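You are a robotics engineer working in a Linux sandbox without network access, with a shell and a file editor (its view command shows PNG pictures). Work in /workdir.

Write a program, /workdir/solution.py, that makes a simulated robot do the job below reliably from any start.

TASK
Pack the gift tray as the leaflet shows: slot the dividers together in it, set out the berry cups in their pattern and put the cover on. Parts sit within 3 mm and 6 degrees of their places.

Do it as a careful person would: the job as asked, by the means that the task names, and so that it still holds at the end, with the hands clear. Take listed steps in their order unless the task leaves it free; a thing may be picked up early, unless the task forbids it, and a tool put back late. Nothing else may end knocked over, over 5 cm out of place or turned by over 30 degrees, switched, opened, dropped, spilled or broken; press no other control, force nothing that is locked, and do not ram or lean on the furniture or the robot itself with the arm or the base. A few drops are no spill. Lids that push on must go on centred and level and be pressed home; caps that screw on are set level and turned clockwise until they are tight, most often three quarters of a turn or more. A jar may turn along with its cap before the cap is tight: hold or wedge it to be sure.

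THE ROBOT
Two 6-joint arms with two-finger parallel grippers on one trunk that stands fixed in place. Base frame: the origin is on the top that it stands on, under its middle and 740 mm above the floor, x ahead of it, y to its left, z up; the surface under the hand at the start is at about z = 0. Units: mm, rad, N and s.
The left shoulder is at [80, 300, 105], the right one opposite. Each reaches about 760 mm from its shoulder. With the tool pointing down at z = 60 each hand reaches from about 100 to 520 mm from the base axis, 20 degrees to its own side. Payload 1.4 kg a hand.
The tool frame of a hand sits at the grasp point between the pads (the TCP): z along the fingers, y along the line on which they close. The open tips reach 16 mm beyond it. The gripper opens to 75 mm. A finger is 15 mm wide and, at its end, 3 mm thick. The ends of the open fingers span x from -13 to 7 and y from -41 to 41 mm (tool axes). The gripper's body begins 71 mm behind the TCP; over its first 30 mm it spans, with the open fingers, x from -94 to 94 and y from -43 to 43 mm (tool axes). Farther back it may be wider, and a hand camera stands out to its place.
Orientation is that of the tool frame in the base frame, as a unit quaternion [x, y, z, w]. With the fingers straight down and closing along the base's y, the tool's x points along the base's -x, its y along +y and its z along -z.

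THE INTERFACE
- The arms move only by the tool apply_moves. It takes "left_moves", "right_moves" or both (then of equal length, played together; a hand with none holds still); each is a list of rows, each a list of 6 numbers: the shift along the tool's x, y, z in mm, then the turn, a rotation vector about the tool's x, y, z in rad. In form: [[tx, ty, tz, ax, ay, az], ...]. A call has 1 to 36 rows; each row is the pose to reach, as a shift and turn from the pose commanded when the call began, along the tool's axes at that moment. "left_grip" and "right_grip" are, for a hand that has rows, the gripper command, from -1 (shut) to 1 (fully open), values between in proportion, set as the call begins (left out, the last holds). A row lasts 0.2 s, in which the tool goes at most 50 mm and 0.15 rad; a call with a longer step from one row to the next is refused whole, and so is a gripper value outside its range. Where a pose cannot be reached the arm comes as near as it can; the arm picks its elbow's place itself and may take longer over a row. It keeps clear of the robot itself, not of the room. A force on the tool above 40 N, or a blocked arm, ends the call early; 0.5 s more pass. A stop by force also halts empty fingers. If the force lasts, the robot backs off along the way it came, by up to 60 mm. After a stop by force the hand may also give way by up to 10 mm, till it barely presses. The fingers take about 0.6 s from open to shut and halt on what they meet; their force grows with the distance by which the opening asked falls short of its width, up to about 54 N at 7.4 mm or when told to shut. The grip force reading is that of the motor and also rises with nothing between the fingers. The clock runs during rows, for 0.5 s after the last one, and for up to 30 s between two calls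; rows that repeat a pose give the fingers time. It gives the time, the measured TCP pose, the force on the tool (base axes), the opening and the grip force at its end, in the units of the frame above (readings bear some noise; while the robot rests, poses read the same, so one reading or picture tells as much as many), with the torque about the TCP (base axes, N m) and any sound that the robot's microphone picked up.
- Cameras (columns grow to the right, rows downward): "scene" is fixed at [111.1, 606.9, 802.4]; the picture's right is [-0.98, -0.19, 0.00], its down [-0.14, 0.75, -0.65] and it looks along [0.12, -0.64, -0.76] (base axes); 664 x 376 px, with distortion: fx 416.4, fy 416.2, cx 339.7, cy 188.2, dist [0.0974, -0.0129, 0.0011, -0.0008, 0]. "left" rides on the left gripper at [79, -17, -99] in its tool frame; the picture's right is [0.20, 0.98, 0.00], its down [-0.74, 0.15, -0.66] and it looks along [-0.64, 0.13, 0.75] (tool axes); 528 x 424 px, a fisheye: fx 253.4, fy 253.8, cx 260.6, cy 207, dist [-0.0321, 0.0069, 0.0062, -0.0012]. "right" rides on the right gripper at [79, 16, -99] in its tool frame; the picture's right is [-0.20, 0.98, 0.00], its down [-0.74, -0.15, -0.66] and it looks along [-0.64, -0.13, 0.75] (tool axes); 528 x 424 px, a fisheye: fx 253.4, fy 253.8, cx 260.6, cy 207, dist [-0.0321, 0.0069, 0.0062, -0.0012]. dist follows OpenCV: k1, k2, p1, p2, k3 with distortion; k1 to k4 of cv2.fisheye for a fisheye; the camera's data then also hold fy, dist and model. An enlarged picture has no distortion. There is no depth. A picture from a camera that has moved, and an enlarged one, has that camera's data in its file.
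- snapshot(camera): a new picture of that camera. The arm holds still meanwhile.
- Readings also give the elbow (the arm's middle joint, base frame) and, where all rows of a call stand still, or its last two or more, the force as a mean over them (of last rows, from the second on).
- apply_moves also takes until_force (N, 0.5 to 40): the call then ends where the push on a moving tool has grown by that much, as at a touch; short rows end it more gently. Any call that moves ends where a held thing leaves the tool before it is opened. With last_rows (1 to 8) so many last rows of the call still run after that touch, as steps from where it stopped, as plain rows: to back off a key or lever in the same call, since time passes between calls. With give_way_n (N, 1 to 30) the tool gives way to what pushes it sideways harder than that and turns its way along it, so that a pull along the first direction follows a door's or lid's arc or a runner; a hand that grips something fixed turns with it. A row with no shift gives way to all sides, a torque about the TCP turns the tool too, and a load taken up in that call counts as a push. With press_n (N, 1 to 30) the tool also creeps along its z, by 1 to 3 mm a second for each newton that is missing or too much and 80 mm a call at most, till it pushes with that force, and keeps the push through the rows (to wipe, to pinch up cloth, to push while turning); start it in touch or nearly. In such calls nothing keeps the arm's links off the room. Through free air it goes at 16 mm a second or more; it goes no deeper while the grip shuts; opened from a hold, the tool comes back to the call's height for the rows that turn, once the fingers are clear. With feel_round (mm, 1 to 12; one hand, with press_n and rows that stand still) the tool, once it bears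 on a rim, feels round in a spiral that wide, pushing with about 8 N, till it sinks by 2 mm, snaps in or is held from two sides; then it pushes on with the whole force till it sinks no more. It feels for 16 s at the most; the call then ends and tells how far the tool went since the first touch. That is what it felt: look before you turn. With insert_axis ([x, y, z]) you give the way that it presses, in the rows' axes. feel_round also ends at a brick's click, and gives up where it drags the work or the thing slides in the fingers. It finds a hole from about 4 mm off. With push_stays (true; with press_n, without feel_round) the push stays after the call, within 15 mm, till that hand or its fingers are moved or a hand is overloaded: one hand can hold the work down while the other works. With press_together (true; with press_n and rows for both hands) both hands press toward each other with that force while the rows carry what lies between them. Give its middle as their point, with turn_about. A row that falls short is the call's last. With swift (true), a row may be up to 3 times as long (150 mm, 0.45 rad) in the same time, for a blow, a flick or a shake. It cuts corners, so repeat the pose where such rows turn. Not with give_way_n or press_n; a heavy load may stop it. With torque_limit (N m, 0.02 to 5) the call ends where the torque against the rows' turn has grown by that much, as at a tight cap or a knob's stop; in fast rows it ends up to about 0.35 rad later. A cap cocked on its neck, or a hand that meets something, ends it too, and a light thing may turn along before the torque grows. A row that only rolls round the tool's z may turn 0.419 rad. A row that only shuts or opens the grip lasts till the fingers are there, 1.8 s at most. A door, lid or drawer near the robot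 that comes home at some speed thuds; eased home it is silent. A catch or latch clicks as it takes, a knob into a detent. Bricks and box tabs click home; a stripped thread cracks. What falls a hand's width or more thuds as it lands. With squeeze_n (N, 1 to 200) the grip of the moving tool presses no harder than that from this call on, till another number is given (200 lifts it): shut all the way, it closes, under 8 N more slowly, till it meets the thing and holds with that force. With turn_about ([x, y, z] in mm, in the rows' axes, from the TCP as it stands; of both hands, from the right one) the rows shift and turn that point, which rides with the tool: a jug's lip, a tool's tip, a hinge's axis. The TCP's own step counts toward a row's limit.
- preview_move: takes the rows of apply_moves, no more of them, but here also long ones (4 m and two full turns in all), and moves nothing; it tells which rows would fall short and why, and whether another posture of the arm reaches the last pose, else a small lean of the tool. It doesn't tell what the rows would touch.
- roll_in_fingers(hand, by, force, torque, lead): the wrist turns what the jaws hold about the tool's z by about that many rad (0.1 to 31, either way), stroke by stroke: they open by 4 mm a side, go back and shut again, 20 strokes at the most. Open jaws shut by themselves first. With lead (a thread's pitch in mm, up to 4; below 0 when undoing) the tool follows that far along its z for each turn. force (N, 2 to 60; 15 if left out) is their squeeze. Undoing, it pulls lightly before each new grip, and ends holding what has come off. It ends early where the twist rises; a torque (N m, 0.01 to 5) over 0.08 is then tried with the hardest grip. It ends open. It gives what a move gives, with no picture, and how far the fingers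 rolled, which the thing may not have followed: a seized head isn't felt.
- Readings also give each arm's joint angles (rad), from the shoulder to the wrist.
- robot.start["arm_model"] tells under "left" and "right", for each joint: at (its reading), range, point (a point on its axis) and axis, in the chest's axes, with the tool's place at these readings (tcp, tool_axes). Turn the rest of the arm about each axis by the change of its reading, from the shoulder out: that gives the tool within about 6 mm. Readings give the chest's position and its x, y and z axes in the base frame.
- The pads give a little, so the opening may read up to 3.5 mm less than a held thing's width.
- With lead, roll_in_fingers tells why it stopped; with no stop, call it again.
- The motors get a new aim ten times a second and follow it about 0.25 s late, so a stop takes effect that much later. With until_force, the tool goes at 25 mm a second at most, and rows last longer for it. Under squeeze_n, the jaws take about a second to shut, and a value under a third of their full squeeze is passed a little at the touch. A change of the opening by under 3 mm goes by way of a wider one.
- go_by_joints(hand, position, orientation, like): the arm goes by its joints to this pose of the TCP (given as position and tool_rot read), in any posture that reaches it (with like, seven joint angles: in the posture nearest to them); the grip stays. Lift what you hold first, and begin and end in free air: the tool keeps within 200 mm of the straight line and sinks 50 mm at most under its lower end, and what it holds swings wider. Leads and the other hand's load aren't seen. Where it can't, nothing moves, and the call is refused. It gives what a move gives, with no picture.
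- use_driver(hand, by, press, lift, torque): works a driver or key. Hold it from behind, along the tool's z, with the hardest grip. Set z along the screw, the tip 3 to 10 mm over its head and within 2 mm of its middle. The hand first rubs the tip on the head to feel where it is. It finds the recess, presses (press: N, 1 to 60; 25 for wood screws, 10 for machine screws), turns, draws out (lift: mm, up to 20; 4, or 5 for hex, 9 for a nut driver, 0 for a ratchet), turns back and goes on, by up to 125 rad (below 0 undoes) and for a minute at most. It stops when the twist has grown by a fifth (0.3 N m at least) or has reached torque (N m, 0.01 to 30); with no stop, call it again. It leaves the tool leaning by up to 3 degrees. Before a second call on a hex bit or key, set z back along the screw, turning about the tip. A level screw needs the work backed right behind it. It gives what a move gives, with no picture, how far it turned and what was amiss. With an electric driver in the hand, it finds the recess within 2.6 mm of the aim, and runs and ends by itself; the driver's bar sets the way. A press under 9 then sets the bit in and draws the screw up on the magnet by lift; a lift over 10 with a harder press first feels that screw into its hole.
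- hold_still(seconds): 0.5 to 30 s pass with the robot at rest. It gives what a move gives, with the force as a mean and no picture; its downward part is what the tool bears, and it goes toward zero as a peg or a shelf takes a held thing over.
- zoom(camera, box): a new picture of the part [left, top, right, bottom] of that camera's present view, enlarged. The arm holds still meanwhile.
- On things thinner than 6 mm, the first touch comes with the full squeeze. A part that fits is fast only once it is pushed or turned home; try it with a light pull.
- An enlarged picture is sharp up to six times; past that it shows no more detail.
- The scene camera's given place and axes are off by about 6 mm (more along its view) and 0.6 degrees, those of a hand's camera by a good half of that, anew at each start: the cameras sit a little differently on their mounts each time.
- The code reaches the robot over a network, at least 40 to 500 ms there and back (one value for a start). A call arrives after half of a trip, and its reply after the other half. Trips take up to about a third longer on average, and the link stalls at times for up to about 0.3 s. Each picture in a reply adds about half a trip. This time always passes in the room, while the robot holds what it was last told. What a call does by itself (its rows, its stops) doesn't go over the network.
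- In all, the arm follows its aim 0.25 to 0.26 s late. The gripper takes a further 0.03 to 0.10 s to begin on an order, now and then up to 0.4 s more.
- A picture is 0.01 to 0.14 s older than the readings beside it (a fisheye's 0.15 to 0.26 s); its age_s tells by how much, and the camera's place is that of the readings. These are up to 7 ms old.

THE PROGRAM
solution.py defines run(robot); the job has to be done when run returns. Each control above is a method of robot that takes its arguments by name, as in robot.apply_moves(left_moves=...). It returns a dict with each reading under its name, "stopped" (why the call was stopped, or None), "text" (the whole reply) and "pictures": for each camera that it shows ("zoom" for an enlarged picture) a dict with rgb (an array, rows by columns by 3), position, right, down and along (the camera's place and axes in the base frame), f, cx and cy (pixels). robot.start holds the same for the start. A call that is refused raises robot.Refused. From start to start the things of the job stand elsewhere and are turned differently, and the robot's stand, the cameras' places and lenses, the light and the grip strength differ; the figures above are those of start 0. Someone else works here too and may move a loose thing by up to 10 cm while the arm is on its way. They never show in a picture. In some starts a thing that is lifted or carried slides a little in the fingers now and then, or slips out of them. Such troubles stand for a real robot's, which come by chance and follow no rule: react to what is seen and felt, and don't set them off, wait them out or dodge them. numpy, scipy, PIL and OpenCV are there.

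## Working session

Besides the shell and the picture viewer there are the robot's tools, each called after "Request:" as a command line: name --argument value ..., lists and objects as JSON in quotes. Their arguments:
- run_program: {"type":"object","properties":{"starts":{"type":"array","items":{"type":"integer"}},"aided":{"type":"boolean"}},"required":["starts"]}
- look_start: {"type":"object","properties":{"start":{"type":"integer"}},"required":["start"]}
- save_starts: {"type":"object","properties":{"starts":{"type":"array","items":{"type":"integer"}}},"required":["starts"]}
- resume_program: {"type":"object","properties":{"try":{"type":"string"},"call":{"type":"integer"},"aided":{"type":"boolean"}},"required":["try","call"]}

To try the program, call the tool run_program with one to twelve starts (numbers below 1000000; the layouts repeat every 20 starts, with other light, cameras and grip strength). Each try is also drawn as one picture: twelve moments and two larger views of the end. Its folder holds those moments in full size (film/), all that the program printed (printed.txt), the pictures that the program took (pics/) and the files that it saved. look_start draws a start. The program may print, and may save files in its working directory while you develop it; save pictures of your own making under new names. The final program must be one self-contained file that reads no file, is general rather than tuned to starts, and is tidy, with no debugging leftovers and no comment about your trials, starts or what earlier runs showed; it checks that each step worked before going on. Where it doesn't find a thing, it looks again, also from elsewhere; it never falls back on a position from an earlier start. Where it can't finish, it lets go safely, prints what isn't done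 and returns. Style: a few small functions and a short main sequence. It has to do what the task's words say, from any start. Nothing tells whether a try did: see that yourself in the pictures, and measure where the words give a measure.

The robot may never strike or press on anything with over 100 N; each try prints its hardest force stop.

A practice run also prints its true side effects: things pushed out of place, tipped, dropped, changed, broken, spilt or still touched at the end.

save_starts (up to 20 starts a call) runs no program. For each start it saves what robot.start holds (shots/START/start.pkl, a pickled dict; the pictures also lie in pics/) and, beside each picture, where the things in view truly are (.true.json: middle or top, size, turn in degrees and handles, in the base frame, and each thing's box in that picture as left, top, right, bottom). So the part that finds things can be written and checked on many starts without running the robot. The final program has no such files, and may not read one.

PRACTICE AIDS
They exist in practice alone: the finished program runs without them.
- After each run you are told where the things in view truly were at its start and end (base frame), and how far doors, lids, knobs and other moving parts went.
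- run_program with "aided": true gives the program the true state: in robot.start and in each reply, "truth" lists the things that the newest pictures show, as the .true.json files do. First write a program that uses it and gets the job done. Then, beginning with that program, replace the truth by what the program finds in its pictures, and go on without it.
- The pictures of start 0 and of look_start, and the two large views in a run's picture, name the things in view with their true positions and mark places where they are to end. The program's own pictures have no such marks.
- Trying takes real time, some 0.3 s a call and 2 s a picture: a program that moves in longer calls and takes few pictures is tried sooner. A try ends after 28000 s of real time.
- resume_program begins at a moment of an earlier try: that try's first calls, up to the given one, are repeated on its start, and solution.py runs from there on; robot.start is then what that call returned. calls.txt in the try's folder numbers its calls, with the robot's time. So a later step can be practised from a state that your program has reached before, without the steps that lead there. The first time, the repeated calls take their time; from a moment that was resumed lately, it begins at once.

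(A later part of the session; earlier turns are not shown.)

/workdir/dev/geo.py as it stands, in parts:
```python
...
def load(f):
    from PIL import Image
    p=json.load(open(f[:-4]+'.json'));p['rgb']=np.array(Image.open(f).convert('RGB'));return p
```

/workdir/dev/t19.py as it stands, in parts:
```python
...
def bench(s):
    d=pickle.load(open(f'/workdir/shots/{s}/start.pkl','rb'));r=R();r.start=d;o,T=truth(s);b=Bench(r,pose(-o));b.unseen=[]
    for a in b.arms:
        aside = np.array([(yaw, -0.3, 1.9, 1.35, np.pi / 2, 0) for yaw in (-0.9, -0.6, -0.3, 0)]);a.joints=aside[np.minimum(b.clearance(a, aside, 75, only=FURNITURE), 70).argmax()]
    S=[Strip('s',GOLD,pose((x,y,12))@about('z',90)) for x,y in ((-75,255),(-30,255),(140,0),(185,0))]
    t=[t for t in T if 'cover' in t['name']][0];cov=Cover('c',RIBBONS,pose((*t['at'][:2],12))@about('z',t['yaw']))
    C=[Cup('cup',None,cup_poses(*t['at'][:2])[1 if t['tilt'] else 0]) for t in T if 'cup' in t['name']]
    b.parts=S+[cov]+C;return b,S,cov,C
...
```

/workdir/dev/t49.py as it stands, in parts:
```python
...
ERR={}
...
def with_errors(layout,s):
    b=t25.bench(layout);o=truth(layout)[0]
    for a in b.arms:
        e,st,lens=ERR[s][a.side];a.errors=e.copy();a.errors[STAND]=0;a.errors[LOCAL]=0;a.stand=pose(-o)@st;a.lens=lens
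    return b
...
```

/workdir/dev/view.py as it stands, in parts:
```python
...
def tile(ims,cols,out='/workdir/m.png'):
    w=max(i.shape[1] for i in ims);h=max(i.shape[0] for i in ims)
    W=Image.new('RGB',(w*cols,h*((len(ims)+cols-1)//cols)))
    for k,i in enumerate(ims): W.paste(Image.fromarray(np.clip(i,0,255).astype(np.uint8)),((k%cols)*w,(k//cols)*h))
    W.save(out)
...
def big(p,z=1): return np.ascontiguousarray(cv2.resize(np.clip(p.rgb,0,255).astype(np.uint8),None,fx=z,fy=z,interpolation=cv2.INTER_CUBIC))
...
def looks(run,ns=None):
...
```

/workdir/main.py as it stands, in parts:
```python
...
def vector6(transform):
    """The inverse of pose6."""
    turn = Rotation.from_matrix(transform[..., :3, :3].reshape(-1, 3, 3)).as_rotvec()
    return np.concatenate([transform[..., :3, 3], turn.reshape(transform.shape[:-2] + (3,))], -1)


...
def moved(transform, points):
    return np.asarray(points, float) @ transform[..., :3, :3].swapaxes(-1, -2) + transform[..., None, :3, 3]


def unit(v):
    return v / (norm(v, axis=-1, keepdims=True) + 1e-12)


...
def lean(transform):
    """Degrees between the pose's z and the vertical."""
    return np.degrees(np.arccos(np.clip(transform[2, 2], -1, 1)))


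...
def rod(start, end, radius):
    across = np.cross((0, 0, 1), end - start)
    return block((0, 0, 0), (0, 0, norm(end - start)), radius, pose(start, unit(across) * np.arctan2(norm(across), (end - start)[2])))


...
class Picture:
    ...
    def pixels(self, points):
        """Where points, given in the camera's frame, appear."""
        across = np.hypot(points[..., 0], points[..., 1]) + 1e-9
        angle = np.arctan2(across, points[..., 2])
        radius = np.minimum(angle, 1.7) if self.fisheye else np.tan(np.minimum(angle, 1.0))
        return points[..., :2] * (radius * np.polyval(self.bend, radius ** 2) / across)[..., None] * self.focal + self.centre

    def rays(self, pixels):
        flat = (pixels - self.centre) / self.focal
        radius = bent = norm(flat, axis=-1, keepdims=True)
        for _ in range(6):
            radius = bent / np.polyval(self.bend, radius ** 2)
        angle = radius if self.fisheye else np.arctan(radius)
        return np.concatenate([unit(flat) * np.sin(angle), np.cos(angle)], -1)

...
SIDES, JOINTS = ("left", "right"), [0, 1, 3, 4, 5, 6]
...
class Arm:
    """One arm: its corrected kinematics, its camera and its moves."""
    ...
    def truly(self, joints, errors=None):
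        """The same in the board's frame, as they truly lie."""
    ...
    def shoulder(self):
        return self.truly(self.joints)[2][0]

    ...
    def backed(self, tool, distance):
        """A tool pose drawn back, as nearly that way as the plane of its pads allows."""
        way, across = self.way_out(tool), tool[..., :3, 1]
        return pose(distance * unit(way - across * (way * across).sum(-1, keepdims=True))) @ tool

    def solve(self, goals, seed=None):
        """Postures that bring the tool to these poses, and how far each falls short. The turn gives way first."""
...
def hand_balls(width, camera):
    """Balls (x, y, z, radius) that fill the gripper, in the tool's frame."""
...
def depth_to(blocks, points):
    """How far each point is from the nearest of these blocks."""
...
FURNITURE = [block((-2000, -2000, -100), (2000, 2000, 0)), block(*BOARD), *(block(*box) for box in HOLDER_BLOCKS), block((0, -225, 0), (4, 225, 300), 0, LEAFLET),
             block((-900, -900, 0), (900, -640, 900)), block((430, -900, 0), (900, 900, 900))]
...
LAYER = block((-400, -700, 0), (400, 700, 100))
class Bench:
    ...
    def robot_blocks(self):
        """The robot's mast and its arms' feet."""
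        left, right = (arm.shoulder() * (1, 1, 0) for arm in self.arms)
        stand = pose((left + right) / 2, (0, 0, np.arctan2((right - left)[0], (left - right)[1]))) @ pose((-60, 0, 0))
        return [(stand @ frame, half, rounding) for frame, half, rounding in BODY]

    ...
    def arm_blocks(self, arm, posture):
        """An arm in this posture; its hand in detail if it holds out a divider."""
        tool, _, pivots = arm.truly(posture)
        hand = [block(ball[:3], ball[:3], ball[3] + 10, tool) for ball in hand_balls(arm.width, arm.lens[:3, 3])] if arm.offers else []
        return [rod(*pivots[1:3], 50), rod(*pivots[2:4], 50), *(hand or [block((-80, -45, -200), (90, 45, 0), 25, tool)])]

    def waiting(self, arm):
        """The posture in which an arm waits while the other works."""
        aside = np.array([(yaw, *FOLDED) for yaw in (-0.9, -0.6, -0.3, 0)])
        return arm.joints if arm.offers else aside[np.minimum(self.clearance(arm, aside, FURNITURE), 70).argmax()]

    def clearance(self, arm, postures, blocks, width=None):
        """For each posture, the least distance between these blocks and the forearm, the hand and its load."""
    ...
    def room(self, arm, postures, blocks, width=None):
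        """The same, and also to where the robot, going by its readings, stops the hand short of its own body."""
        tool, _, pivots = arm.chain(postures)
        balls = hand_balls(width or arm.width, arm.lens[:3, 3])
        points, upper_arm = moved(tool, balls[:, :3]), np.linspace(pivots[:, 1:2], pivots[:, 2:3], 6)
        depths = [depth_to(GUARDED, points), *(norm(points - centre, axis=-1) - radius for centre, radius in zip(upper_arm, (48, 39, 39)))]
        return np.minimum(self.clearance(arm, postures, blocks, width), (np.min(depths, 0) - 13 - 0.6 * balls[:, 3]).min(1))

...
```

```bash
cd /workdir/dev; cat vw.py; python vw.py 026_start108 278 282 284; cat t60.py; cat t54.py
```

```text
# python vw.py run n1 n2 ... : crops around the measured/held part with overlay + labels
from view import *
def part_of(e):
    n=e['name']
    s=Cup(n,dict(d=DARK,w=WHITE,p=PINK)[n[0]]) if 'cup' in n else Strip(n,GOLD if 'gold' in n else WHITE,(0,0)) if 'div' in n else Cover()
    s.place=e['place'];s.shape=s.shapes[0];return s
if __name__=='__main__':
    run=sys.argv[1];ns=[int(a) for a in sys.argv[2:]]
    L=pickle.load(open('/workdir/runs/'+run+'/log.pkl','rb'))['log'];P={p.n:p for p in looks(run,ns)};ims=[]
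    for n in ns:
        e=next(e for e in L if e['kind'] in('hand','measure') and e['n']==n and e['name']!='tray');s=part_of(e)
        c=isinstance(s,Cup)
        a=crop(P[n],moved(s.place,[(0,0,25 if c else 20)])[0],50 if c else 110,260,[(s.shape,s.place)],True)
        cv2.putText(a[0],str(n),(3,14),0,.5,(255,255,0));ims+=a
    tile(ims,4 if len(ns)<5 else 6)
from t49 import *
import time
def can(b,cup):
    best=np.inf
    for grip in (cup.GRIP,cup.NARROW):
      for a in b.arms:
        blocks=b.obstacles(cup)+b.arm_blocks(a.partner,b.waiting(a.partner))
        tools=(cup.place@cup.TURNS[:,None]@grip.poses).reshape(-1,4,4);best=min(best,reach_costs(b,a,cup,tools,grip.wide,blocks).min())
    return best
def test(b,cup,tag):
    c0=can(b,cup);t0=time.time()
    if c0<15: print(tag,'grip %.0f'%c0);return
    arm=b.arms[1]
    try: s,e=best_shove(b,arm,cup)
    except Failed: print(tag,'grip %.0f'%c0,'NO SHOVE');return
    d=unit((e-s)[:3,3]);q=arm.solve(np.array([s,e]))[0];r=b.room(arm,q,b.obstacles(cup),1);cup.place=pose(50*d)@cup.place
    print(tag,'grip %.0f'%c0,arm.side,'way %.0f tilt %.0f'%(np.degrees(np.arctan2(d[1],d[0])),180-lean(s)),'room',r.round(),'then %.0f'%can(b,cup),'%.1fs'%(time.time()-t0),flush=True)
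rng=np.random.RandomState(1);S=list(ERR)
if sys.argv[1]=='8':
  for s in ERR:
    b=with_errors(8,s);cup=min((p for p in b.parts if isinstance(p,Cup) and lean(p.place)>45),key=lambda p:min(norm(p.place[:2,3]-a.shoulder()[:2]) for a in b.arms));b.parts=[cup];test(b,cup,s)
else:
  for lying,x in ((0,115),(0,128),(0,142),(1,112),(1,125)):
    for y in range(-345,-250,22):
        b=with_errors(3,rng.choice(S));cup=b.parts[5];b.parts=[cup];cup.place=cup_poses(x-290,y+220)[0]
        if lying: cup.place=cup.place@about('z',180+rng.uniform(-25,25))@on_side(100)
        test(b,cup,(lying,x,y))
# offline planner under logged arm errors
from t49 import *
import time
rng=np.random.RandomState(int(sys.argv[1]))
for layout in map(int,sys.argv[2:]):
    s=rng.choice(list(ERR));b=with_errors(layout,s);t25.out.clear();t0=time.time()
    for jobs in LEAFLET_STEPS.values():
        for name,goal in jobs:
            if all(p.packed for p in b.parts if p.name==name): continue
            try: fit_in(b,name,goal)
            except Failed as e: t25.out.append('FAIL '+str(e))
    print('%2d/%d'%(layout,s),len(t25.out),*[o for o in t25.out if len(o)>7 or 'NOREACH' in o][:8],'%.0fs'%(time.time()-t0),flush=True)Traceback (most recent call last):
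  File "/workdir/dev/vw.py", line 11, in <module>
    e=next(e for e in L if e['kind'] in('hand','measure') and e['n']==n and e['name']!='tray');s=part_of(e)
StopIteration
```

```bash
cd /workdir/dev; ls ../runs/026_start108/film; cat t49.py; cat t25.py; python - <<'E'
from view import *
P=looks('026_start108',[278,280,305,294])
tile([big(p) for p in P],2)
E
```

```text
00_0s.png
01_34s.png
02_70s.png
03_105s.png
04_131s.png
05_168s.png
06_214s.png
07_270s.png
08_341s.png
09_450s.png
10_566s.png
11_671s.png
# feasibility of picking awkward lying cups under logged arm errors
from view import *
import t25,main
runs=[r for r in sorted(glob.glob('/workdir/runs/02[0-3]_*')) if os.path.exists(r+'/log.pkl')]
ERR={}
if os.path.exists('err.pkl'): ERR=pickle.load(open('err.pkl','rb'))
else:
  for r in runs:
    s=int(r.split('start')[1]);L=pickle.load(open(r+'/log.pkl','rb'))['log'];d={}
    for e in L:
        if e['kind']=='look': d[e['side']]=(e['errors'],e['stand'],e['lens'])
    o=truth(s)[0]
    if len(d)==2: ERR[s]={k:(v[0],pose(o)@pose6(v[0][STAND])@v[1],v[2]) for k,v in d.items()}
  pickle.dump(ERR,open('err.pkl','wb'))
def with_errors(layout,s):
    b=t25.bench(layout);o=truth(layout)[0]
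    for a in b.arms:
        e,st,lens=ERR[s][a.side];a.errors=e.copy();a.errors[STAND]=0;a.errors[LOCAL]=0;a.stand=pose(-o)@st;a.lens=lens
    return b
def feas(b,cup,poses,wide):
    out=[]
    for a in b.arms:
        blocks=b.obstacles(cup)+b.arm_blocks(a.partner,b.waiting(a.partner))
        tools=(cup.place@cup.TURNS[:,None]@poses).reshape(-1,4,4);c=reach_costs(b,a,cup,tools,wide,blocks)
        out.append('%s%3d/%3.0f'%(a.side[0],np.isfinite(c).sum(),c.min()))
    return ' '.join(out)
if __name__=='__main__':
  print(len(ERR))
  for layout in map(int,sys.argv[1:]):
    for s in list(ERR)[:14]:
        b=with_errors(layout,s)
        cup=min((p for p in b.parts if isinstance(p,Cup) and lean(p.place)>45),key=lambda p:min(norm(p.place[:2,3]-a.shoulder()[:2]) for a in b.arms))
        ends=pose((0,0,23.5))@about('x',90)@turns('z',(0,180))@pose((0,0,-9))
        print(layout,s,'| 58',feas(b,cup,cup.GRIP.poses,58),'| 48',feas(b,cup,cup.GRIP.poses,48),'| ends',feas(b,cup,ends,68),'| 60',feas(b,cup,ends,60),flush=True)
# offline planner: whole job with teleporting pick/put
from view import *
import time, main
class R: pass
def bench(s,seed=0):
    d=pickle.load(open(f'/workdir/shots/{s}/start.pkl','rb'));r=R();r.start=d;o,T=truth(s)
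    S=[Strip("gold divider", GOLD, at) for at in HOLDERS[:2]] + [Strip("white divider", WHITE, at) for at in HOLDERS[2:]]
    C=[Cup("dark cup", DARK)] + [Cup(name, colour) for name, colour in [("white cup", WHITE), ("pink cup", PINK)] * 4]
    t=[t for t in T if 'cover' in t['name']][0];cov=Cover();cov.place=pose((*t['at'][:2],12))@about('z',t['yaw']);cov.lost=False
    TC=[t for t in T if 'cup' in t['name']];np.random.RandomState(seed).shuffle(TC)
    for c,t in zip(C,TC):
        c.lost=False;c.place=cup_poses(*t['at'][:2])[0]
        x,y=t['at'][:2];yaw=-90 if y<-385 else 0 if x>215 else 180
        if t['tilt']>30: c.place=cup_poses(*t['at'][:2])[0]@about('z',yaw)@pose((0,0,20))@about('y',t['tilt'])@pose((0,0,-22))
    b=Bench(r,pose(-o),S+[cov]+C[:len(TC)])
    for a in b.arms:
        aside = np.array([(yaw, -0.3, 1.9, 1.35, np.pi / 2, 0) for yaw in (-0.9, -0.6, -0.3, 0)]);a.joints=aside[np.minimum(b.clearance(a, aside, FURNITURE), 70).argmax()]
    return b
out=[]
def pick(b,m,w):
    arm,part,grasp=m.arm,m.part,m.grasp;part.place=part.place@m.turn;arm.hold=m.grip
    if np.isinf(m.cost): out.append('NOREACH');raise Failed('x')
    arm.load=part;part.in_hand=m.in_hand
    out.append(('' if m.grip is part.GRIP else '*')+'%s%s%.0f'%(part.name[0]+part.name.split()[-1][0],arm.side[0].upper(),(180-lean(part.place@grasp))*np.sign((part.place@grasp)[2,0]+1e-3)));arm.c=m.cost
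def put(b,arm,goals):
    part=arm.load;costs = goal_costs(b, arm, part, goals, arm.hold, inv(part.in_hand))
    goal=goals.poses[costs.argmin()];tl=180-lean(goal@inv(part.in_hand));arm.c-=goals.costs[costs.argmin()]
    part.place = b.tray.place @ goal
    if 5 < lean(goal) < 45: part.place = cup_poses(*part.place[:2, 3])[0]
    out[-1]+=('' if b.tray.covers(goal) else '>%.0f(%d,%d,lean %.0f)'%(tl,*goal[:2,3],lean(goal)))+('!%.0f'%arm.c if arm.c>25 else '');arm.load=part.in_hand=None
main.pick=pick;main.put=put
if __name__=='__main__':
  for s in map(int,sys.argv[1:]) if sys.argv[1:] else range(20):
    b=bench(s);out.clear();t0=time.time()
    for jobs in LEAFLET_STEPS.values():
        for name,goal in jobs:
            if all(p.packed for p in b.parts if p.name==name): continue
            try: fit_in(b,name,goal)
            except Failed as e: out.append('FAIL '+str(e))
    print('%2d'%s,len(out),*out,'%.0fs'%(time.time()-t0),flush=True)
```

View /workdir/m.png

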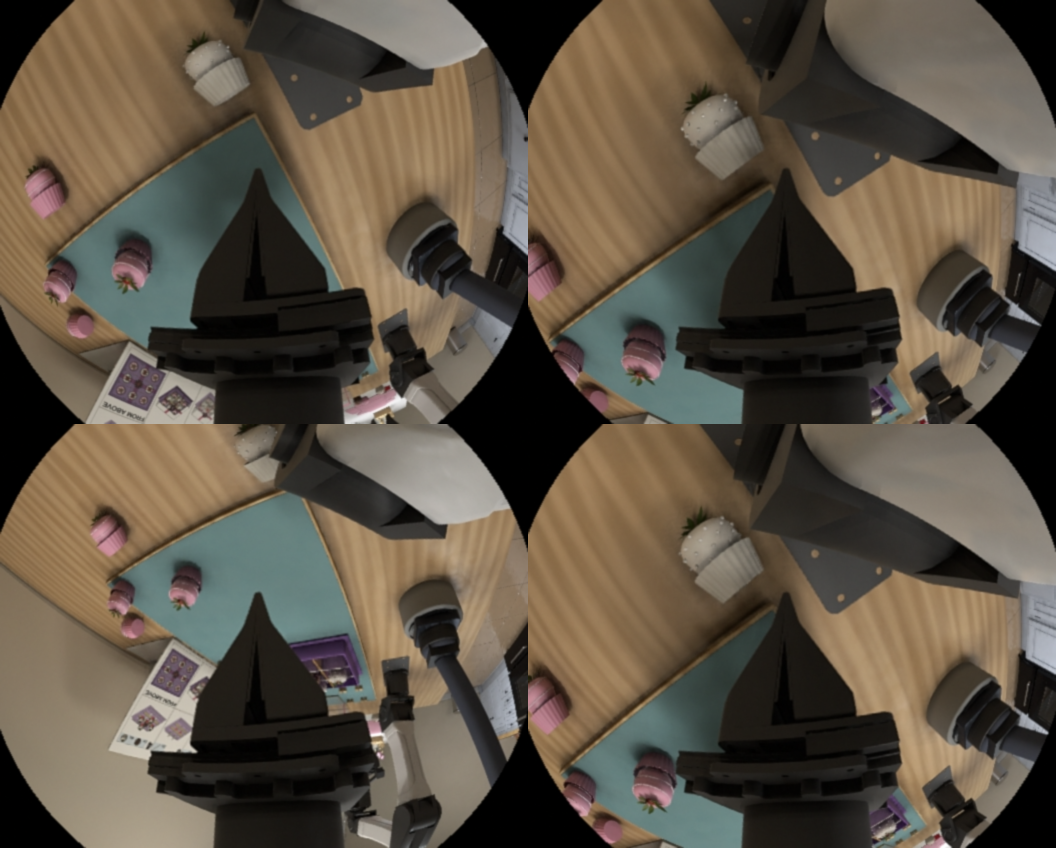

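View /workdir/runs/026_start108/film.png

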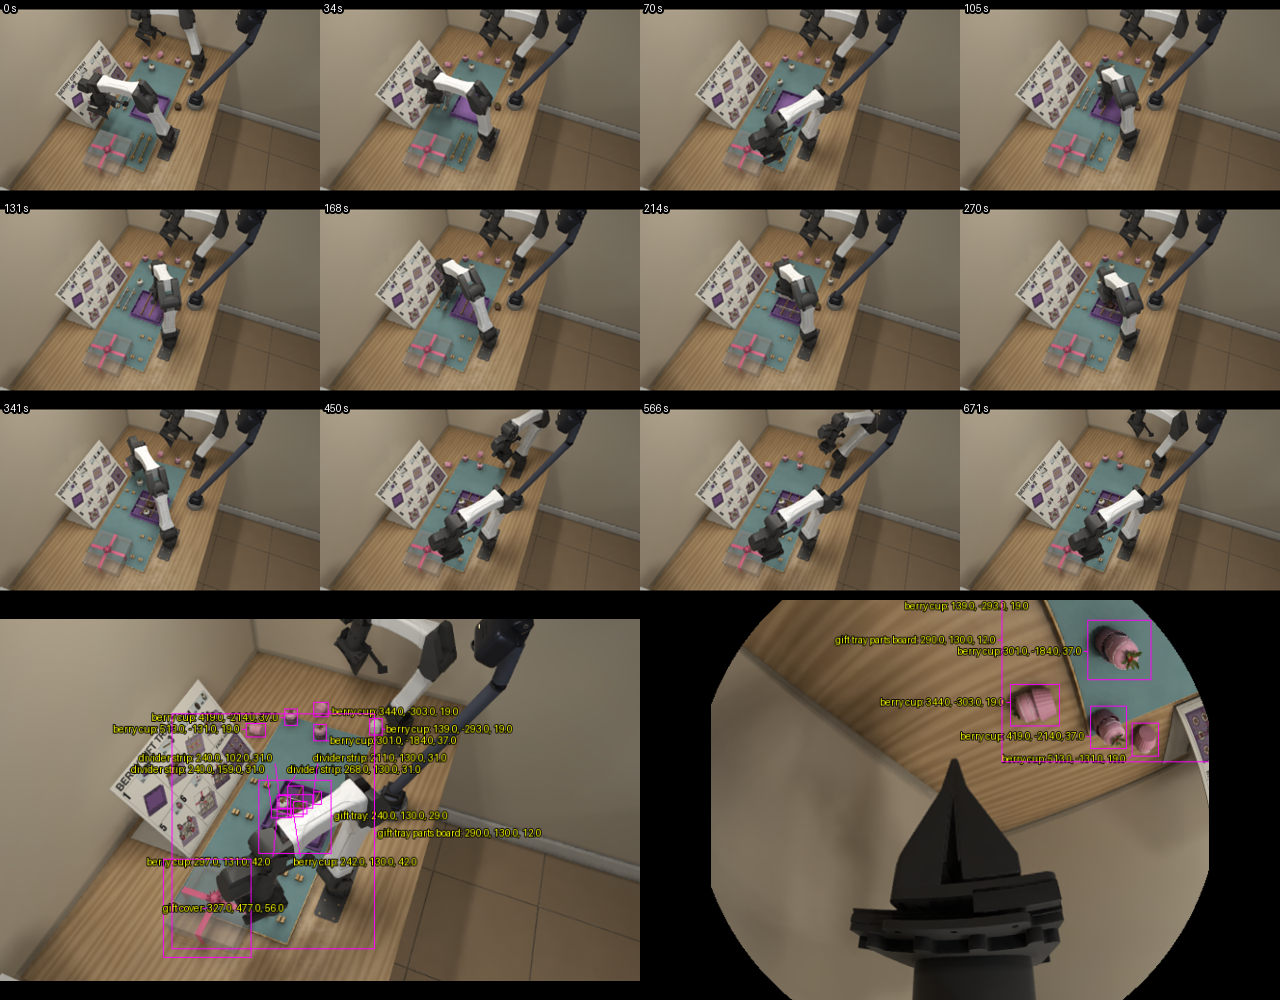

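```bash
cd /workdir/dev; cat > t67.py <<'E'
from t49 import *
import main
b=with_errors(8,list(ERR)[0]);cup=min((p for p in b.parts if isinstance(p,Cup) and lean(p.place)>45),key=lambda p:min(norm(p.place[:2,3]-a.shoulder()[:2]) for a in b.arms));b.parts=[cup]
print(vector6(cup.place),[a.shoulder() for a in b.arms],b.arms[1].pivots,b.arms[1].limits,b.waiting(b.arms[1]))
a=b.arms[0]
for grip in (cup.GRIP,cup.NARROW):
    tools=(cup.place@cup.TURNS[:,None]@grip.poses).reshape(-1,4,4);tools=tools[tools[:,2,2]<-0.4]
    low,short=a.solve(tools);ok=short<0.5;print(len(tools),ok.sum());tools,low=tools[ok],low[ok]
    high,short=a.solve(a.backed(tools,52),low)
    G=dict(furn=FURNITURE,body=b.robot_blocks(),partner=b.arm_blocks(a.partner,b.waiting(a.partner)))
    R=np.array([[b.clearance(a,q,g,grip.wide) for g in G.values()]+[b.room(a,q,[LAYER[:2]+(-1000,)],grip.wide)] for q in (low,high)])
    for k in np.argsort(-R.min((0,1)))[:8]: print('tilt %.0f'%(180-lean(tools[k])),tools[k][:3,2],'short %.1f'%short[k],R[:,:,k].ravel())
E
python t67.py
```

```text
[-104.   -396.33   23.82    1.34    1.34   -1.12] [array([-168.63,  167.52,   60.37]), array([-188.19, -429.6 ,   65.56])] [[  60.  -300.1   64.2]
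 [  80.  -299.9  105.1]
 [ 198.2 -298.9  341.2]
 [ 449.3 -296.7  365. ]
 [ 486.8 -296.4  290. ]
 [ 446.5 -296.5  255.7]] [[-2.54 -1.5   0.07 -1.5   0.07 -2.02]
 [ 2.98  2.02  3.01  1.5   3.07  2.02]] [-0.3  -0.3   1.9   1.35  1.57  0.  ]
328 8
tilt 61 [ 0.66 -0.57 -0.49] short 0.0 [-14.17 -58.7  -47.17 -46.31  12.98 -51.98 -47.28 -43.  ]
tilt 61 [ 0.66 -0.57 -0.49] short 0.0 [-12.21 -59.64 -46.43 -46.8   14.94 -52.29 -45.06 -42.74]
tilt 33 [ 0.2  -0.5  -0.84] short 9.6 [  0.25 -49.   -53.25 -23.44  47.4  -42.45 -61.7  -10.88]
tilt 33 [ 0.2  -0.5  -0.84] short 8.7 [  3.61 -48.21 -54.95 -22.84  50.99 -42.58 -62.5   -7.31]
tilt 50 [ 0.54 -0.54 -0.65] short 0.0 [ -8.51 -58.02 -64.97 -38.48  28.81 -38.44 -52.14 -32.05]
tilt 50 [ 0.54 -0.54 -0.65] short 0.0 [-11.09 -56.38 -67.23 -41.01  26.23 -38.74 -51.49 -34.56]
tilt 40 [ 0.38 -0.52 -0.76] short 0.5 [ -3.11 -58.52 -88.2  -32.67  42.11 -53.03 -89.55 -17.22]
tilt 40 [ 0.38 -0.52 -0.76] short 0.6 [ -6.17 -57.52 -89.38 -33.86  39.03 -52.34 -90.94 -20.21]
656 33
tilt 61 [-0.66 -0.57 -0.49] short 0.9 [-3.18 29.26  6.96  1.35 19.86 61.34 10.89 48.7 ]
tilt 66 [-0.71 -0.58 -0.4 ] short 0.0 [-5.18 31.65 22.06  4.07 10.55 67.45 31.67 51.06]
tilt 55 [-0.61 -0.55 -0.57] short 2.0 [-1.96 27.18 -6.12 -1.17 28.53 54.73 -7.87 45.05]
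tilt 66 [-0.71 -0.58 -0.4 ] short 2.5 [-8.34 28.37  6.57  4.12 11.17 63.43 25.64 50.31]
tilt 50 [-0.54 -0.54 -0.65] short 4.3 [ -0.34  25.44 -15.8   -3.43  32.46  48.01 -21.05  39.06]
tilt 45 [-0.47 -0.53 -0.71] short 6.3 [  1.63  24.09 -26.59  -5.37  36.94  41.65 -28.42  33.23]
tilt 40 [-0.38 -0.52 -0.76] short 6.4 [  3.94  23.13 -35.64  -6.97  42.59  34.85 -36.53  28.06]
tilt 31 [ 0.1  -0.5  -0.86] short 0.0 [ 12.38 -26.18 -39.58 -14.58  63.95 -16.93 -42.21   4.9 ]
```

```bash
cd /workdir/dev; python - <<'E'
from view import *
L=pickle.load(open('/workdir/runs/026_start108/log.pkl','rb'))['log']
# pictures in which the right shoulder shows
P=looks('026_start108',[e['n'] for e in L if e['kind']=='look' and e['side']=='right'])
S=np.array([-180,-430,80.]);out=[]
for p in P:
    c=moved(inv(p.camera),[S])[0];ang=np.degrees(np.arccos(unit(c)[2]))
    if ang<65: out.append((p.n,round(ang),round(norm(c)),p.e['joints'][0].round(2)))
print(out)
P=looks('026_start108',[e['n'] for e in L if e['kind']=='look' and e['side']=='left']);out=[]
for p in P:
    c=moved(inv(p.camera),[S*(1,0,1)+(0,170,0)])[0];ang=np.degrees(np.arccos(unit(c)[2]))
    if ang<60: out.append((p.n,round(ang),round(norm(c)),p.e['joints'][0].round(2)))
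print(out)
E
python - <<'E'
from PIL import Image
im=Image.open('/workdir/runs/026_start108/film/11_671s.png');print(im.size)
im=Image.open('/workdir/runs/026_start108/pics/000_scene.png');print(im.size)
E
```

```text
[(20, 55, 557, np.float64(1.08)), (24, 47, 485, np.float64(0.32)), (26, 53, 176, np.float64(0.52)), (228, 46, 397, np.float64(0.24)), (230, 50, 385, np.float64(0.24)), (235, 48, 392, np.float64(0.24)), (237, 52, 513, np.float64(1.1)), (240, 57, 503, np.float64(1.1)), (245, 57, 503, np.float64(1.1)), (249, 52, 514, np.float64(1.09)), (252, 60, 185, np.float64(-0.03)), (260, 65, 161, np.float64(-0.04)), (269, 65, 296, np.float64(0.59)), (271, 56, 169, np.float64(0.92)), (273, 58, 171, np.float64(0.77)), (275, 58, 170, np.float64(0.76)), (278, 51, 159, np.float64(0.76)), (280, 43, 118, np.float64(0.73)), (290, 58, 169, np.float64(0.77)), (292, 57, 170, np.float64(0.77)), (294, 54, 162, np.float64(0.61)), (296, 56, 169, np.float64(0.77)), (298, 57, 170, np.float64(0.77)), (300, 53, 161, np.float64(0.63)), (303, 51, 161, np.float64(0.75)), (305, 45, 118, np.float64(0.7)), (312, 58, 171, np.float64(0.77)), (314, 58, 171, np.float64(0.77)), (316, 53, 162, np.float64(0.68)), (318, 56, 170, np.float64(0.77)), (320, 58, 171, np.float64(0.77)), (322, 53, 161, np.float64(0.68)), (325, 51, 161, np.float64(0.76)), (327, 44, 118, np.float64(0.72)), (337, 58, 171, np.float64(0.76)), (339, 58, 171, np.float64(0.76)), (341, 53, 161, np.float64(0.68)), (343, 56, 171, np.float64(0.76)), (345, 47, 193, np.float64(-0.29)), (347, 52, 162, np.float64(0.68)), (350, 50, 160, np.float64(0.75)), (352, 45, 118, np.float64(0.65)), (359, 57, 171, np.float64(0.75)), (361, 47, 193, np.float64(-0.28)), (363, 51, 162, np.float64(0.64))]
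[(5, 45, 323, np.float64(0.91)), (7, 39, 307, np.float64(-0.92)), (11, 54, 168, np.float64(-0.36)), (15, 41, 277, np.float64(0.8)), (17, 43, 439, np.float64(0.14)), (32, 48, 188, np.float64(-0.78)), (34, 55, 153, np.float64(-0.76)), (39, 55, 154, np.float64(-0.78)), (59, 42, 242, np.float64(-0.1)), (61, 49, 215, np.float64(-0.11)), (66, 48, 217, np.float64(-0.11)), (84, 46, 328, np.float64(0.92)), (112, 48, 478, np.float64(0.34)), (114, 52, 469, np.float64(0.33)), (119, 52, 470, np.float64(0.33)), (134, 39, 325, np.float64(0.19)), (183, 51, 510, np.float64(1.34)), (185, 56, 495, np.float64(1.34)), (190, 54, 502, np.float64(1.33)), (192, 55, 259, np.float64(0.86)), (204, 56, 260, np.float64(0.86))]
(640, 400)
(664, 376)
```

```bash
cd /workdir/dev; cat > t68.py <<'E'
from t49 import *
run='026_start108';D=pickle.load(open('/workdir/runs/'+run+'/log.pkl','rb'));L=D['log']
b=t25.bench(8);a=b.arms[1];r=t25.R();r.start=dict(D['start'],pictures=a.robot.start['pictures']);a=Arm(r,'right',a.stand)
for e in L:
    if e['kind']=='look' and e['side']=='right': a.errors,a.stand,a.lens=e['errors'],e['stand'],e['lens']
    if e['kind']=='call' and 'right_moves' in e['kw'] and e['n'] in (279,281,283,285,286,287,304,306,307,308,326,328,329,330,331,332,333,334,351,353,354,355):
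        q=np.array(e['r']['right_joint angles'])[JOINTS];tool,ax,piv=a.truly(q);B=hand_balls(1,a.lens[:3,3]);P=moved(tool,B[:,:3])
        side=unit(ax[1]);fw=unit((piv[1]-piv[0])*(1,1,0));up=unit(piv[2]-piv[1]);F=np.array([fw,side,(0,0,1)]);F2=np.array([np.cross(side,up),side,up])
        d=norm(P-piv[1],axis=1)-B[:,3];k=d.argmin();ua=depth_to([rod(piv[1],piv[2],0)],P)-B[:,3];k2=ua.argmin()
        print(e['n'],'F',np.array(e['r']['right_force']),'q',q,'tip',moved(tool,[(0,0,16)])[0].round(),'near pivot',B[k].round(),'%.0f'%d[k],(F@(P[k]-piv[1])).round(),'| upper arm',B[k2].round(),'%.0f'%ua[k2],(F2@(P[k2]-piv[1])).round())
print(piv)
E
python t68.py
```

```text
279 F [-0.2  0.8 -0.4] q [ 0.73 -0.04  2.31  1.4   1.49 -0.69] tip [-126. -378.   42.] near pivot [  2.   8. -33.   7.] 84 [ 89.  -6. -17.] | upper arm [  82.   17. -109.   23.] 54 [ 58. -51.  76.]
281 F [1.9 0.3 2.7] q [ 0.74 -0.06  2.36  1.36  1.51 -0.72] tip [-127. -384.   34.] near pivot [  82.   17. -109.   23.] 80 [ 48. -56.  71.] | upper arm [  82.   17. -109.   23.] 54 [ 53. -56.  67.]
283 F [6.7 2.4 5.5] q [ 0.74 -0.06  2.36  1.36  1.51 -0.72] tip [-128. -384.   34.] near pivot [  82.   17. -109.   23.] 79 [ 47. -56.  71.] | upper arm [  82.   17. -109.   23.] 54 [ 53. -56.  67.]
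285 F [4.9 2.5 5.4] q [ 0.74 -0.05  2.37  1.36  1.51 -0.72] tip [-128. -385.   33.] near pivot [  82.   17. -109.   23.] 79 [ 48. -56.  70.] | upper arm [  82.   17. -109.   23.] 54 [ 53. -56.  67.]
286 F [ 8.5 -0.6  5.6] q [ 0.74 -0.05  2.44  1.32  1.54 -0.77] tip [-133. -401.   22.] near pivot [ -5.  30. -86.  16.] 71 [86.  2. 15.] | upper arm [  82.   17. -109.   23.] 55 [ 45. -64.  57.]
287 F [ 8.6 -2.2  5.3] q [ 0.74 -0.06  2.44  1.31  1.54 -0.77] tip [-133. -401.   21.] near pivot [ -5.  30. -86.  16.] 69 [84.  2. 14.] | upper arm [  82.   17. -109.   23.] 55 [ 44. -64.  56.]
304 F [ 0.5  0.2 -1.2] q [ 0.7  -0.03  2.3   1.39  1.48 -0.65] tip [-123. -375.   42.] near pivot [  82.   17. -109.   23.] 84 [ 55. -47.  79.] | upper arm [  82.   17. -109.   23.] 52 [ 59. -47.  77.]
306 F [7.5 8.2 8.4] q [ 0.69 -0.04  2.32  1.37  1.48 -0.65] tip [-121. -376.   39.] near pivot [  82.   17. -109.   23.] 81 [ 53. -47.  76.] | upper arm [  82.   17. -109.   23.] 51 [ 58. -47.  73.]
307 F [12.3 10.6 10.6] q [ 0.68 -0.02  2.32  1.36  1.49 -0.65] tip [-121. -380.   37.] near pivot [  82.   17. -109.   23.] 81 [ 54. -47.  74.] | upper arm [  82.   17. -109.   23.] 51 [ 57. -47.  73.]
308 F [19.2 15.3 15.9] q [ 0.69 -0.04  2.33  1.35  1.51 -0.65] tip [-120. -382.   36.] near pivot [  82.   17. -109.   23.] 80 [ 52. -48.  74.] | upper arm [  82.   17. -109.   23.] 51 [ 56. -48.  71.]
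326 F [-1.   0.6 -0.8] q [ 0.72 -0.04  2.31  1.39  1.48 -0.66] tip [-125. -376.   42.] near pivot [  82.   17. -109.   23.] 84 [ 54. -48.  79.] | upper arm [  82.   17. -109.   23.] 52 [ 58. -48.  76.]
328 F [4.2 1.7 2.5] q [ 0.72 -0.04  2.35  1.36  1.5  -0.7 ] tip [-124. -382.   35.] near pivot [  82.   17. -109.   23.] 81 [ 50. -53.  73.] | upper arm [  82.   17. -109.   23.] 54 [ 55. -53.  70.]
329 F [6.1 4.1 3.7] q [ 0.72 -0.03  2.35  1.36  1.5  -0.7 ] tip [-125. -383.   34.] near pivot [  82.   17. -109.   23.] 80 [ 51. -53.  72.] | upper arm [  82.   17. -109.   23.] 53 [ 55. -53.  70.]
330 F [6.8 4.2 6.6] q [ 0.72 -0.05  2.35  1.36  1.5  -0.7 ] tip [-124. -382.   35.] near pivot [  82.   17. -109.   23.] 80 [ 50. -53.  73.] | upper arm [  82.   17. -109.   23.] 54 [ 55. -53.  69.]
331 F [8.8 6.1 5.4] q [ 0.72 -0.04  2.35  1.36  1.5  -0.7 ] tip [-124. -383.   35.] near pivot [  82.   17. -109.   23.] 80 [ 51. -53.  72.] | upper arm [  82.   17. -109.   23.] 54 [ 55. -53.  69.]
332 F [8.4 4.5 6.2] q [ 0.71 -0.04  2.35  1.36  1.5  -0.7 ] tip [-124. -383.   34.] near pivot [  82.   17. -109.   23.] 81 [ 51. -54.  72.] | upper arm [  82.   17. -109.   23.] 54 [ 55. -54.  69.]
333 F [10.9  0.7  7.9] q [ 0.72 -0.05  2.42  1.31  1.54 -0.75] tip [-127. -398.   24.] near pivot [  82.   17. -109.   23.] 75 [ 43. -62.  62.] | upper arm [  82.   17. -109.   23.] 55 [ 48. -62.  59.]
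334 F [8.7 0.  6.3] q [ 0.72 -0.04  2.42  1.31  1.54 -0.75] tip [-129. -400.   22.] near pivot [  82.   17. -109.   23.] 74 [ 42. -62.  61.] | upper arm [  82.   17. -109.   23.] 55 [ 47. -62.  58.]
351 F [ 0.3  0.  -0.6] q [ 0.65 -0.02  2.3   1.38  1.47 -0.64] tip [-120. -377.   41.] near pivot [  82.   17. -109.   23.] 84 [ 56. -44.  79.] | upper arm [  82.   17. -109.   23.] 51 [ 59. -44.  77.]
353 F [5.3 1.4 3.3] q [ 0.66 -0.04  2.33  1.35  1.5  -0.68] tip [-118. -383.   35.] near pivot [  82.   17. -109.   23.] 81 [ 53. -51.  72.] | upper arm [  82.   17. -109.   23.] 54 [ 57. -51.  70.]
354 F [8.3 4.7 6. ] q [ 0.67 -0.03  2.33  1.35  1.5  -0.68] tip [-119. -383.   34.] near pivot [  82.   17. -109.   23.] 81 [ 53. -51.  72.] | upper arm [  82.   17. -109.   23.] 54 [ 57. -51.  70.]
355 F [11.   2.6  6. ] q [ 0.67 -0.04  2.39  1.31  1.54 -0.72] tip [-120. -395.   24.] near pivot [  82.   17. -109.   23.] 76 [ 48. -59.  63.] | upper arm [  82.   17. -109.   23.] 55 [ 52. -59.  60.]
[[-199.07 -435.18   64.18]
 [-184.   -422.45  105.22]
 [-193.3  -424.51  369.13]
 [ -22.   -292.2   239.62]
 [ -17.48 -290.36  155.87]
 [ -58.37 -320.35  140.47]]
```

```bash
cd /workdir/dev; cat > t69.py <<'E'
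from t49 import *
run='026_start108';D=pickle.load(open('/workdir/runs/'+run+'/log.pkl','rb'));L=D['log']
b=t25.bench(8);a=b.arms[1];r=t25.R();r.start=dict(D['start'],pictures=a.robot.start['pictures']);a=Arm(r,'right',a.stand);ims=[]
for p in looks(run,[26,252,275,280,305,345]):
    e=p.e;a.errors,a.stand,a.lens=e['errors'],e['stand'],e['lens'];tool,ax,piv=a.truly(e['joints'])
    side=unit(ax[1]);up=unit(piv[2]-piv[1]);F=np.eye(4);F[:3,:3]=np.c_[np.cross(side,up),side,up];F[:3,3]=piv[1]
    im=np.clip(big(p,2)*2.0,0,255).astype(np.uint8) if 0 else (255*(big(p,2)/255.)**0.6).astype(np.uint8)
    for lo,hi,col in eval(sys.argv[1]):
        C=np.array(list(itertools.product(*zip(lo,hi))),float)
        for i in range(8):
            for j in range(i):
                if (C[i]!=C[j]).sum()==1:
                    uv=p.pixels(moved(inv(p.camera)@F,np.linspace(C[i],C[j],20)));cv2.polylines(im,[np.rint(uv*2).astype(np.int32)],False,col,1)
    cv2.putText(im,str(p.n),(20,40),0,1,(255,255,0));ims.append(im[:520,200:1000])
tile(ims,2)
E
python t69.py "[((-30,-40,-30),(30,40,60),(255,0,0))]"
```

```text
(no output)
```

View /workdir/m.png

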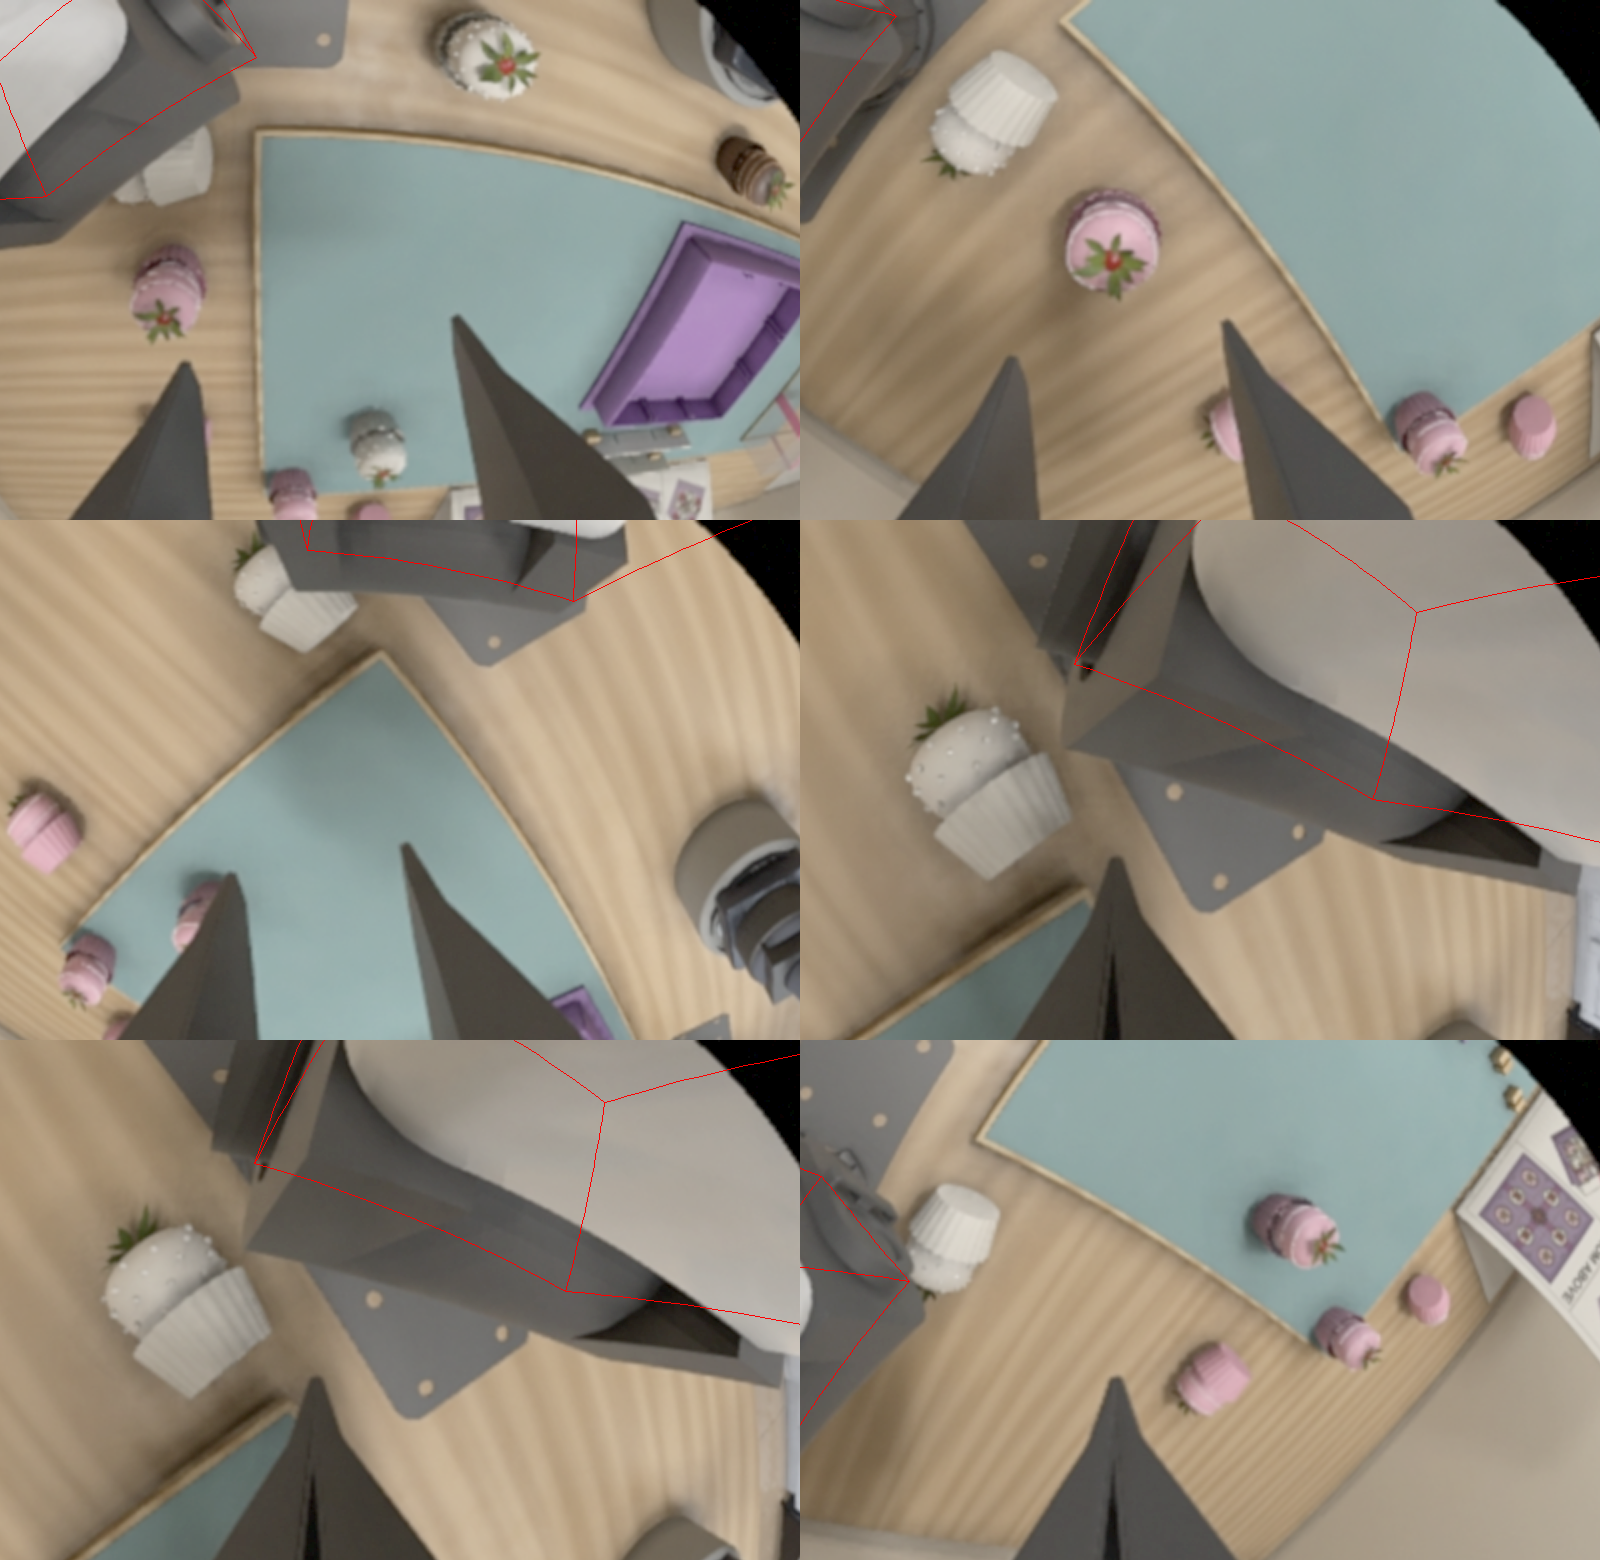

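```bash
cd /workdir/dev; cat > t70.py <<'E'
from t49 import *
run='026_start108';D=pickle.load(open('/workdir/runs/'+run+'/log.pkl','rb'));L=D['log']
b=t25.bench(8);a=b.arms[1];r=t25.R();r.start=dict(D['start'],pictures=a.robot.start['pictures']);a=Arm(r,'right',a.stand);V={}
for p in looks(run,[26,252,275,280,305,345]):
    e=p.e;a.errors,a.stand,a.lens=e['errors'],e['stand'],e['lens'];tool,ax,piv=a.truly(e['joints'])
    side=unit(ax[1]);up=unit(piv[2]-piv[1]);F=np.eye(4);F[:3,:3]=np.c_[np.cross(side,up),side,up];F[:3,3]=piv[1];V[p.n]=(p,inv(F)@p.camera);print(p.n,V[p.n][1][:3,3],e['joints'])
def tri(obs):
    A=0;B=0;R=[]
    for n,uv in obs.items():
        p,C=V[n];d=C[:3,:3]@p.rays(np.array(uv,float));M=np.eye(3)-np.outer(d,d);A=A+M;B=B+M@C[:3,3];R.append((M,C[:3,3]))
    x=np.linalg.solve(A,B);print(x,[norm(M@(x-c)).round(1) for M,c in R])
tri({280:(234,114),305:(222.5,104),275:(246,34)})
tri({26:(219,48.5),345:((925-800+200)/2,(1322-1040)/2)})
tri({275:(392,43),280:((1385-800+200)/2,(842-520)/2),305:((578+200)/2,(1337-1040)/2)})
tri({275:(412.5,20),280:(487.5,186),305:(492,174)})
E
python t70.py; python t69.py "[((-30,-34,-25),(47,34,60),(255,0,0))]"
```

```text
26 [ 88.75  51.54 110.06] [ 0.52 -0.56  2.08  1.5   1.55  0.17]
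252 [116.05  73.85  96.07] [-0.03 -0.25  2.06  1.41  1.57  0.4 ]
275 [ 86.04 -22.89 115.53] [ 0.76 -0.4   2.05  1.5   1.67 -0.38]
280 [ 57.53 -48.41  68.81] [ 0.73 -0.04  2.31  1.4   1.49 -0.69]
305 [ 59.1  -43.93  69.33] [ 0.7  -0.03  2.3   1.39  1.48 -0.65]
345 [ 98.57  87.46 115.18] [-0.29 -0.73  2.17  1.49  1.33  0.41]
[ 50.23 -38.93  -3.93] [np.float64(0.6), np.float64(0.5), np.float64(0.5)]
[ 32.06  25.88 -55.97] [np.float64(2.3), np.float64(2.3)]
[ 40.57  34.12 -13.16] [np.float64(3.8), np.float64(1.6), np.float64(2.3)]
[45.48 18.28 41.96] [np.float64(0.9), np.float64(1.5), np.float64(1.4)]
```

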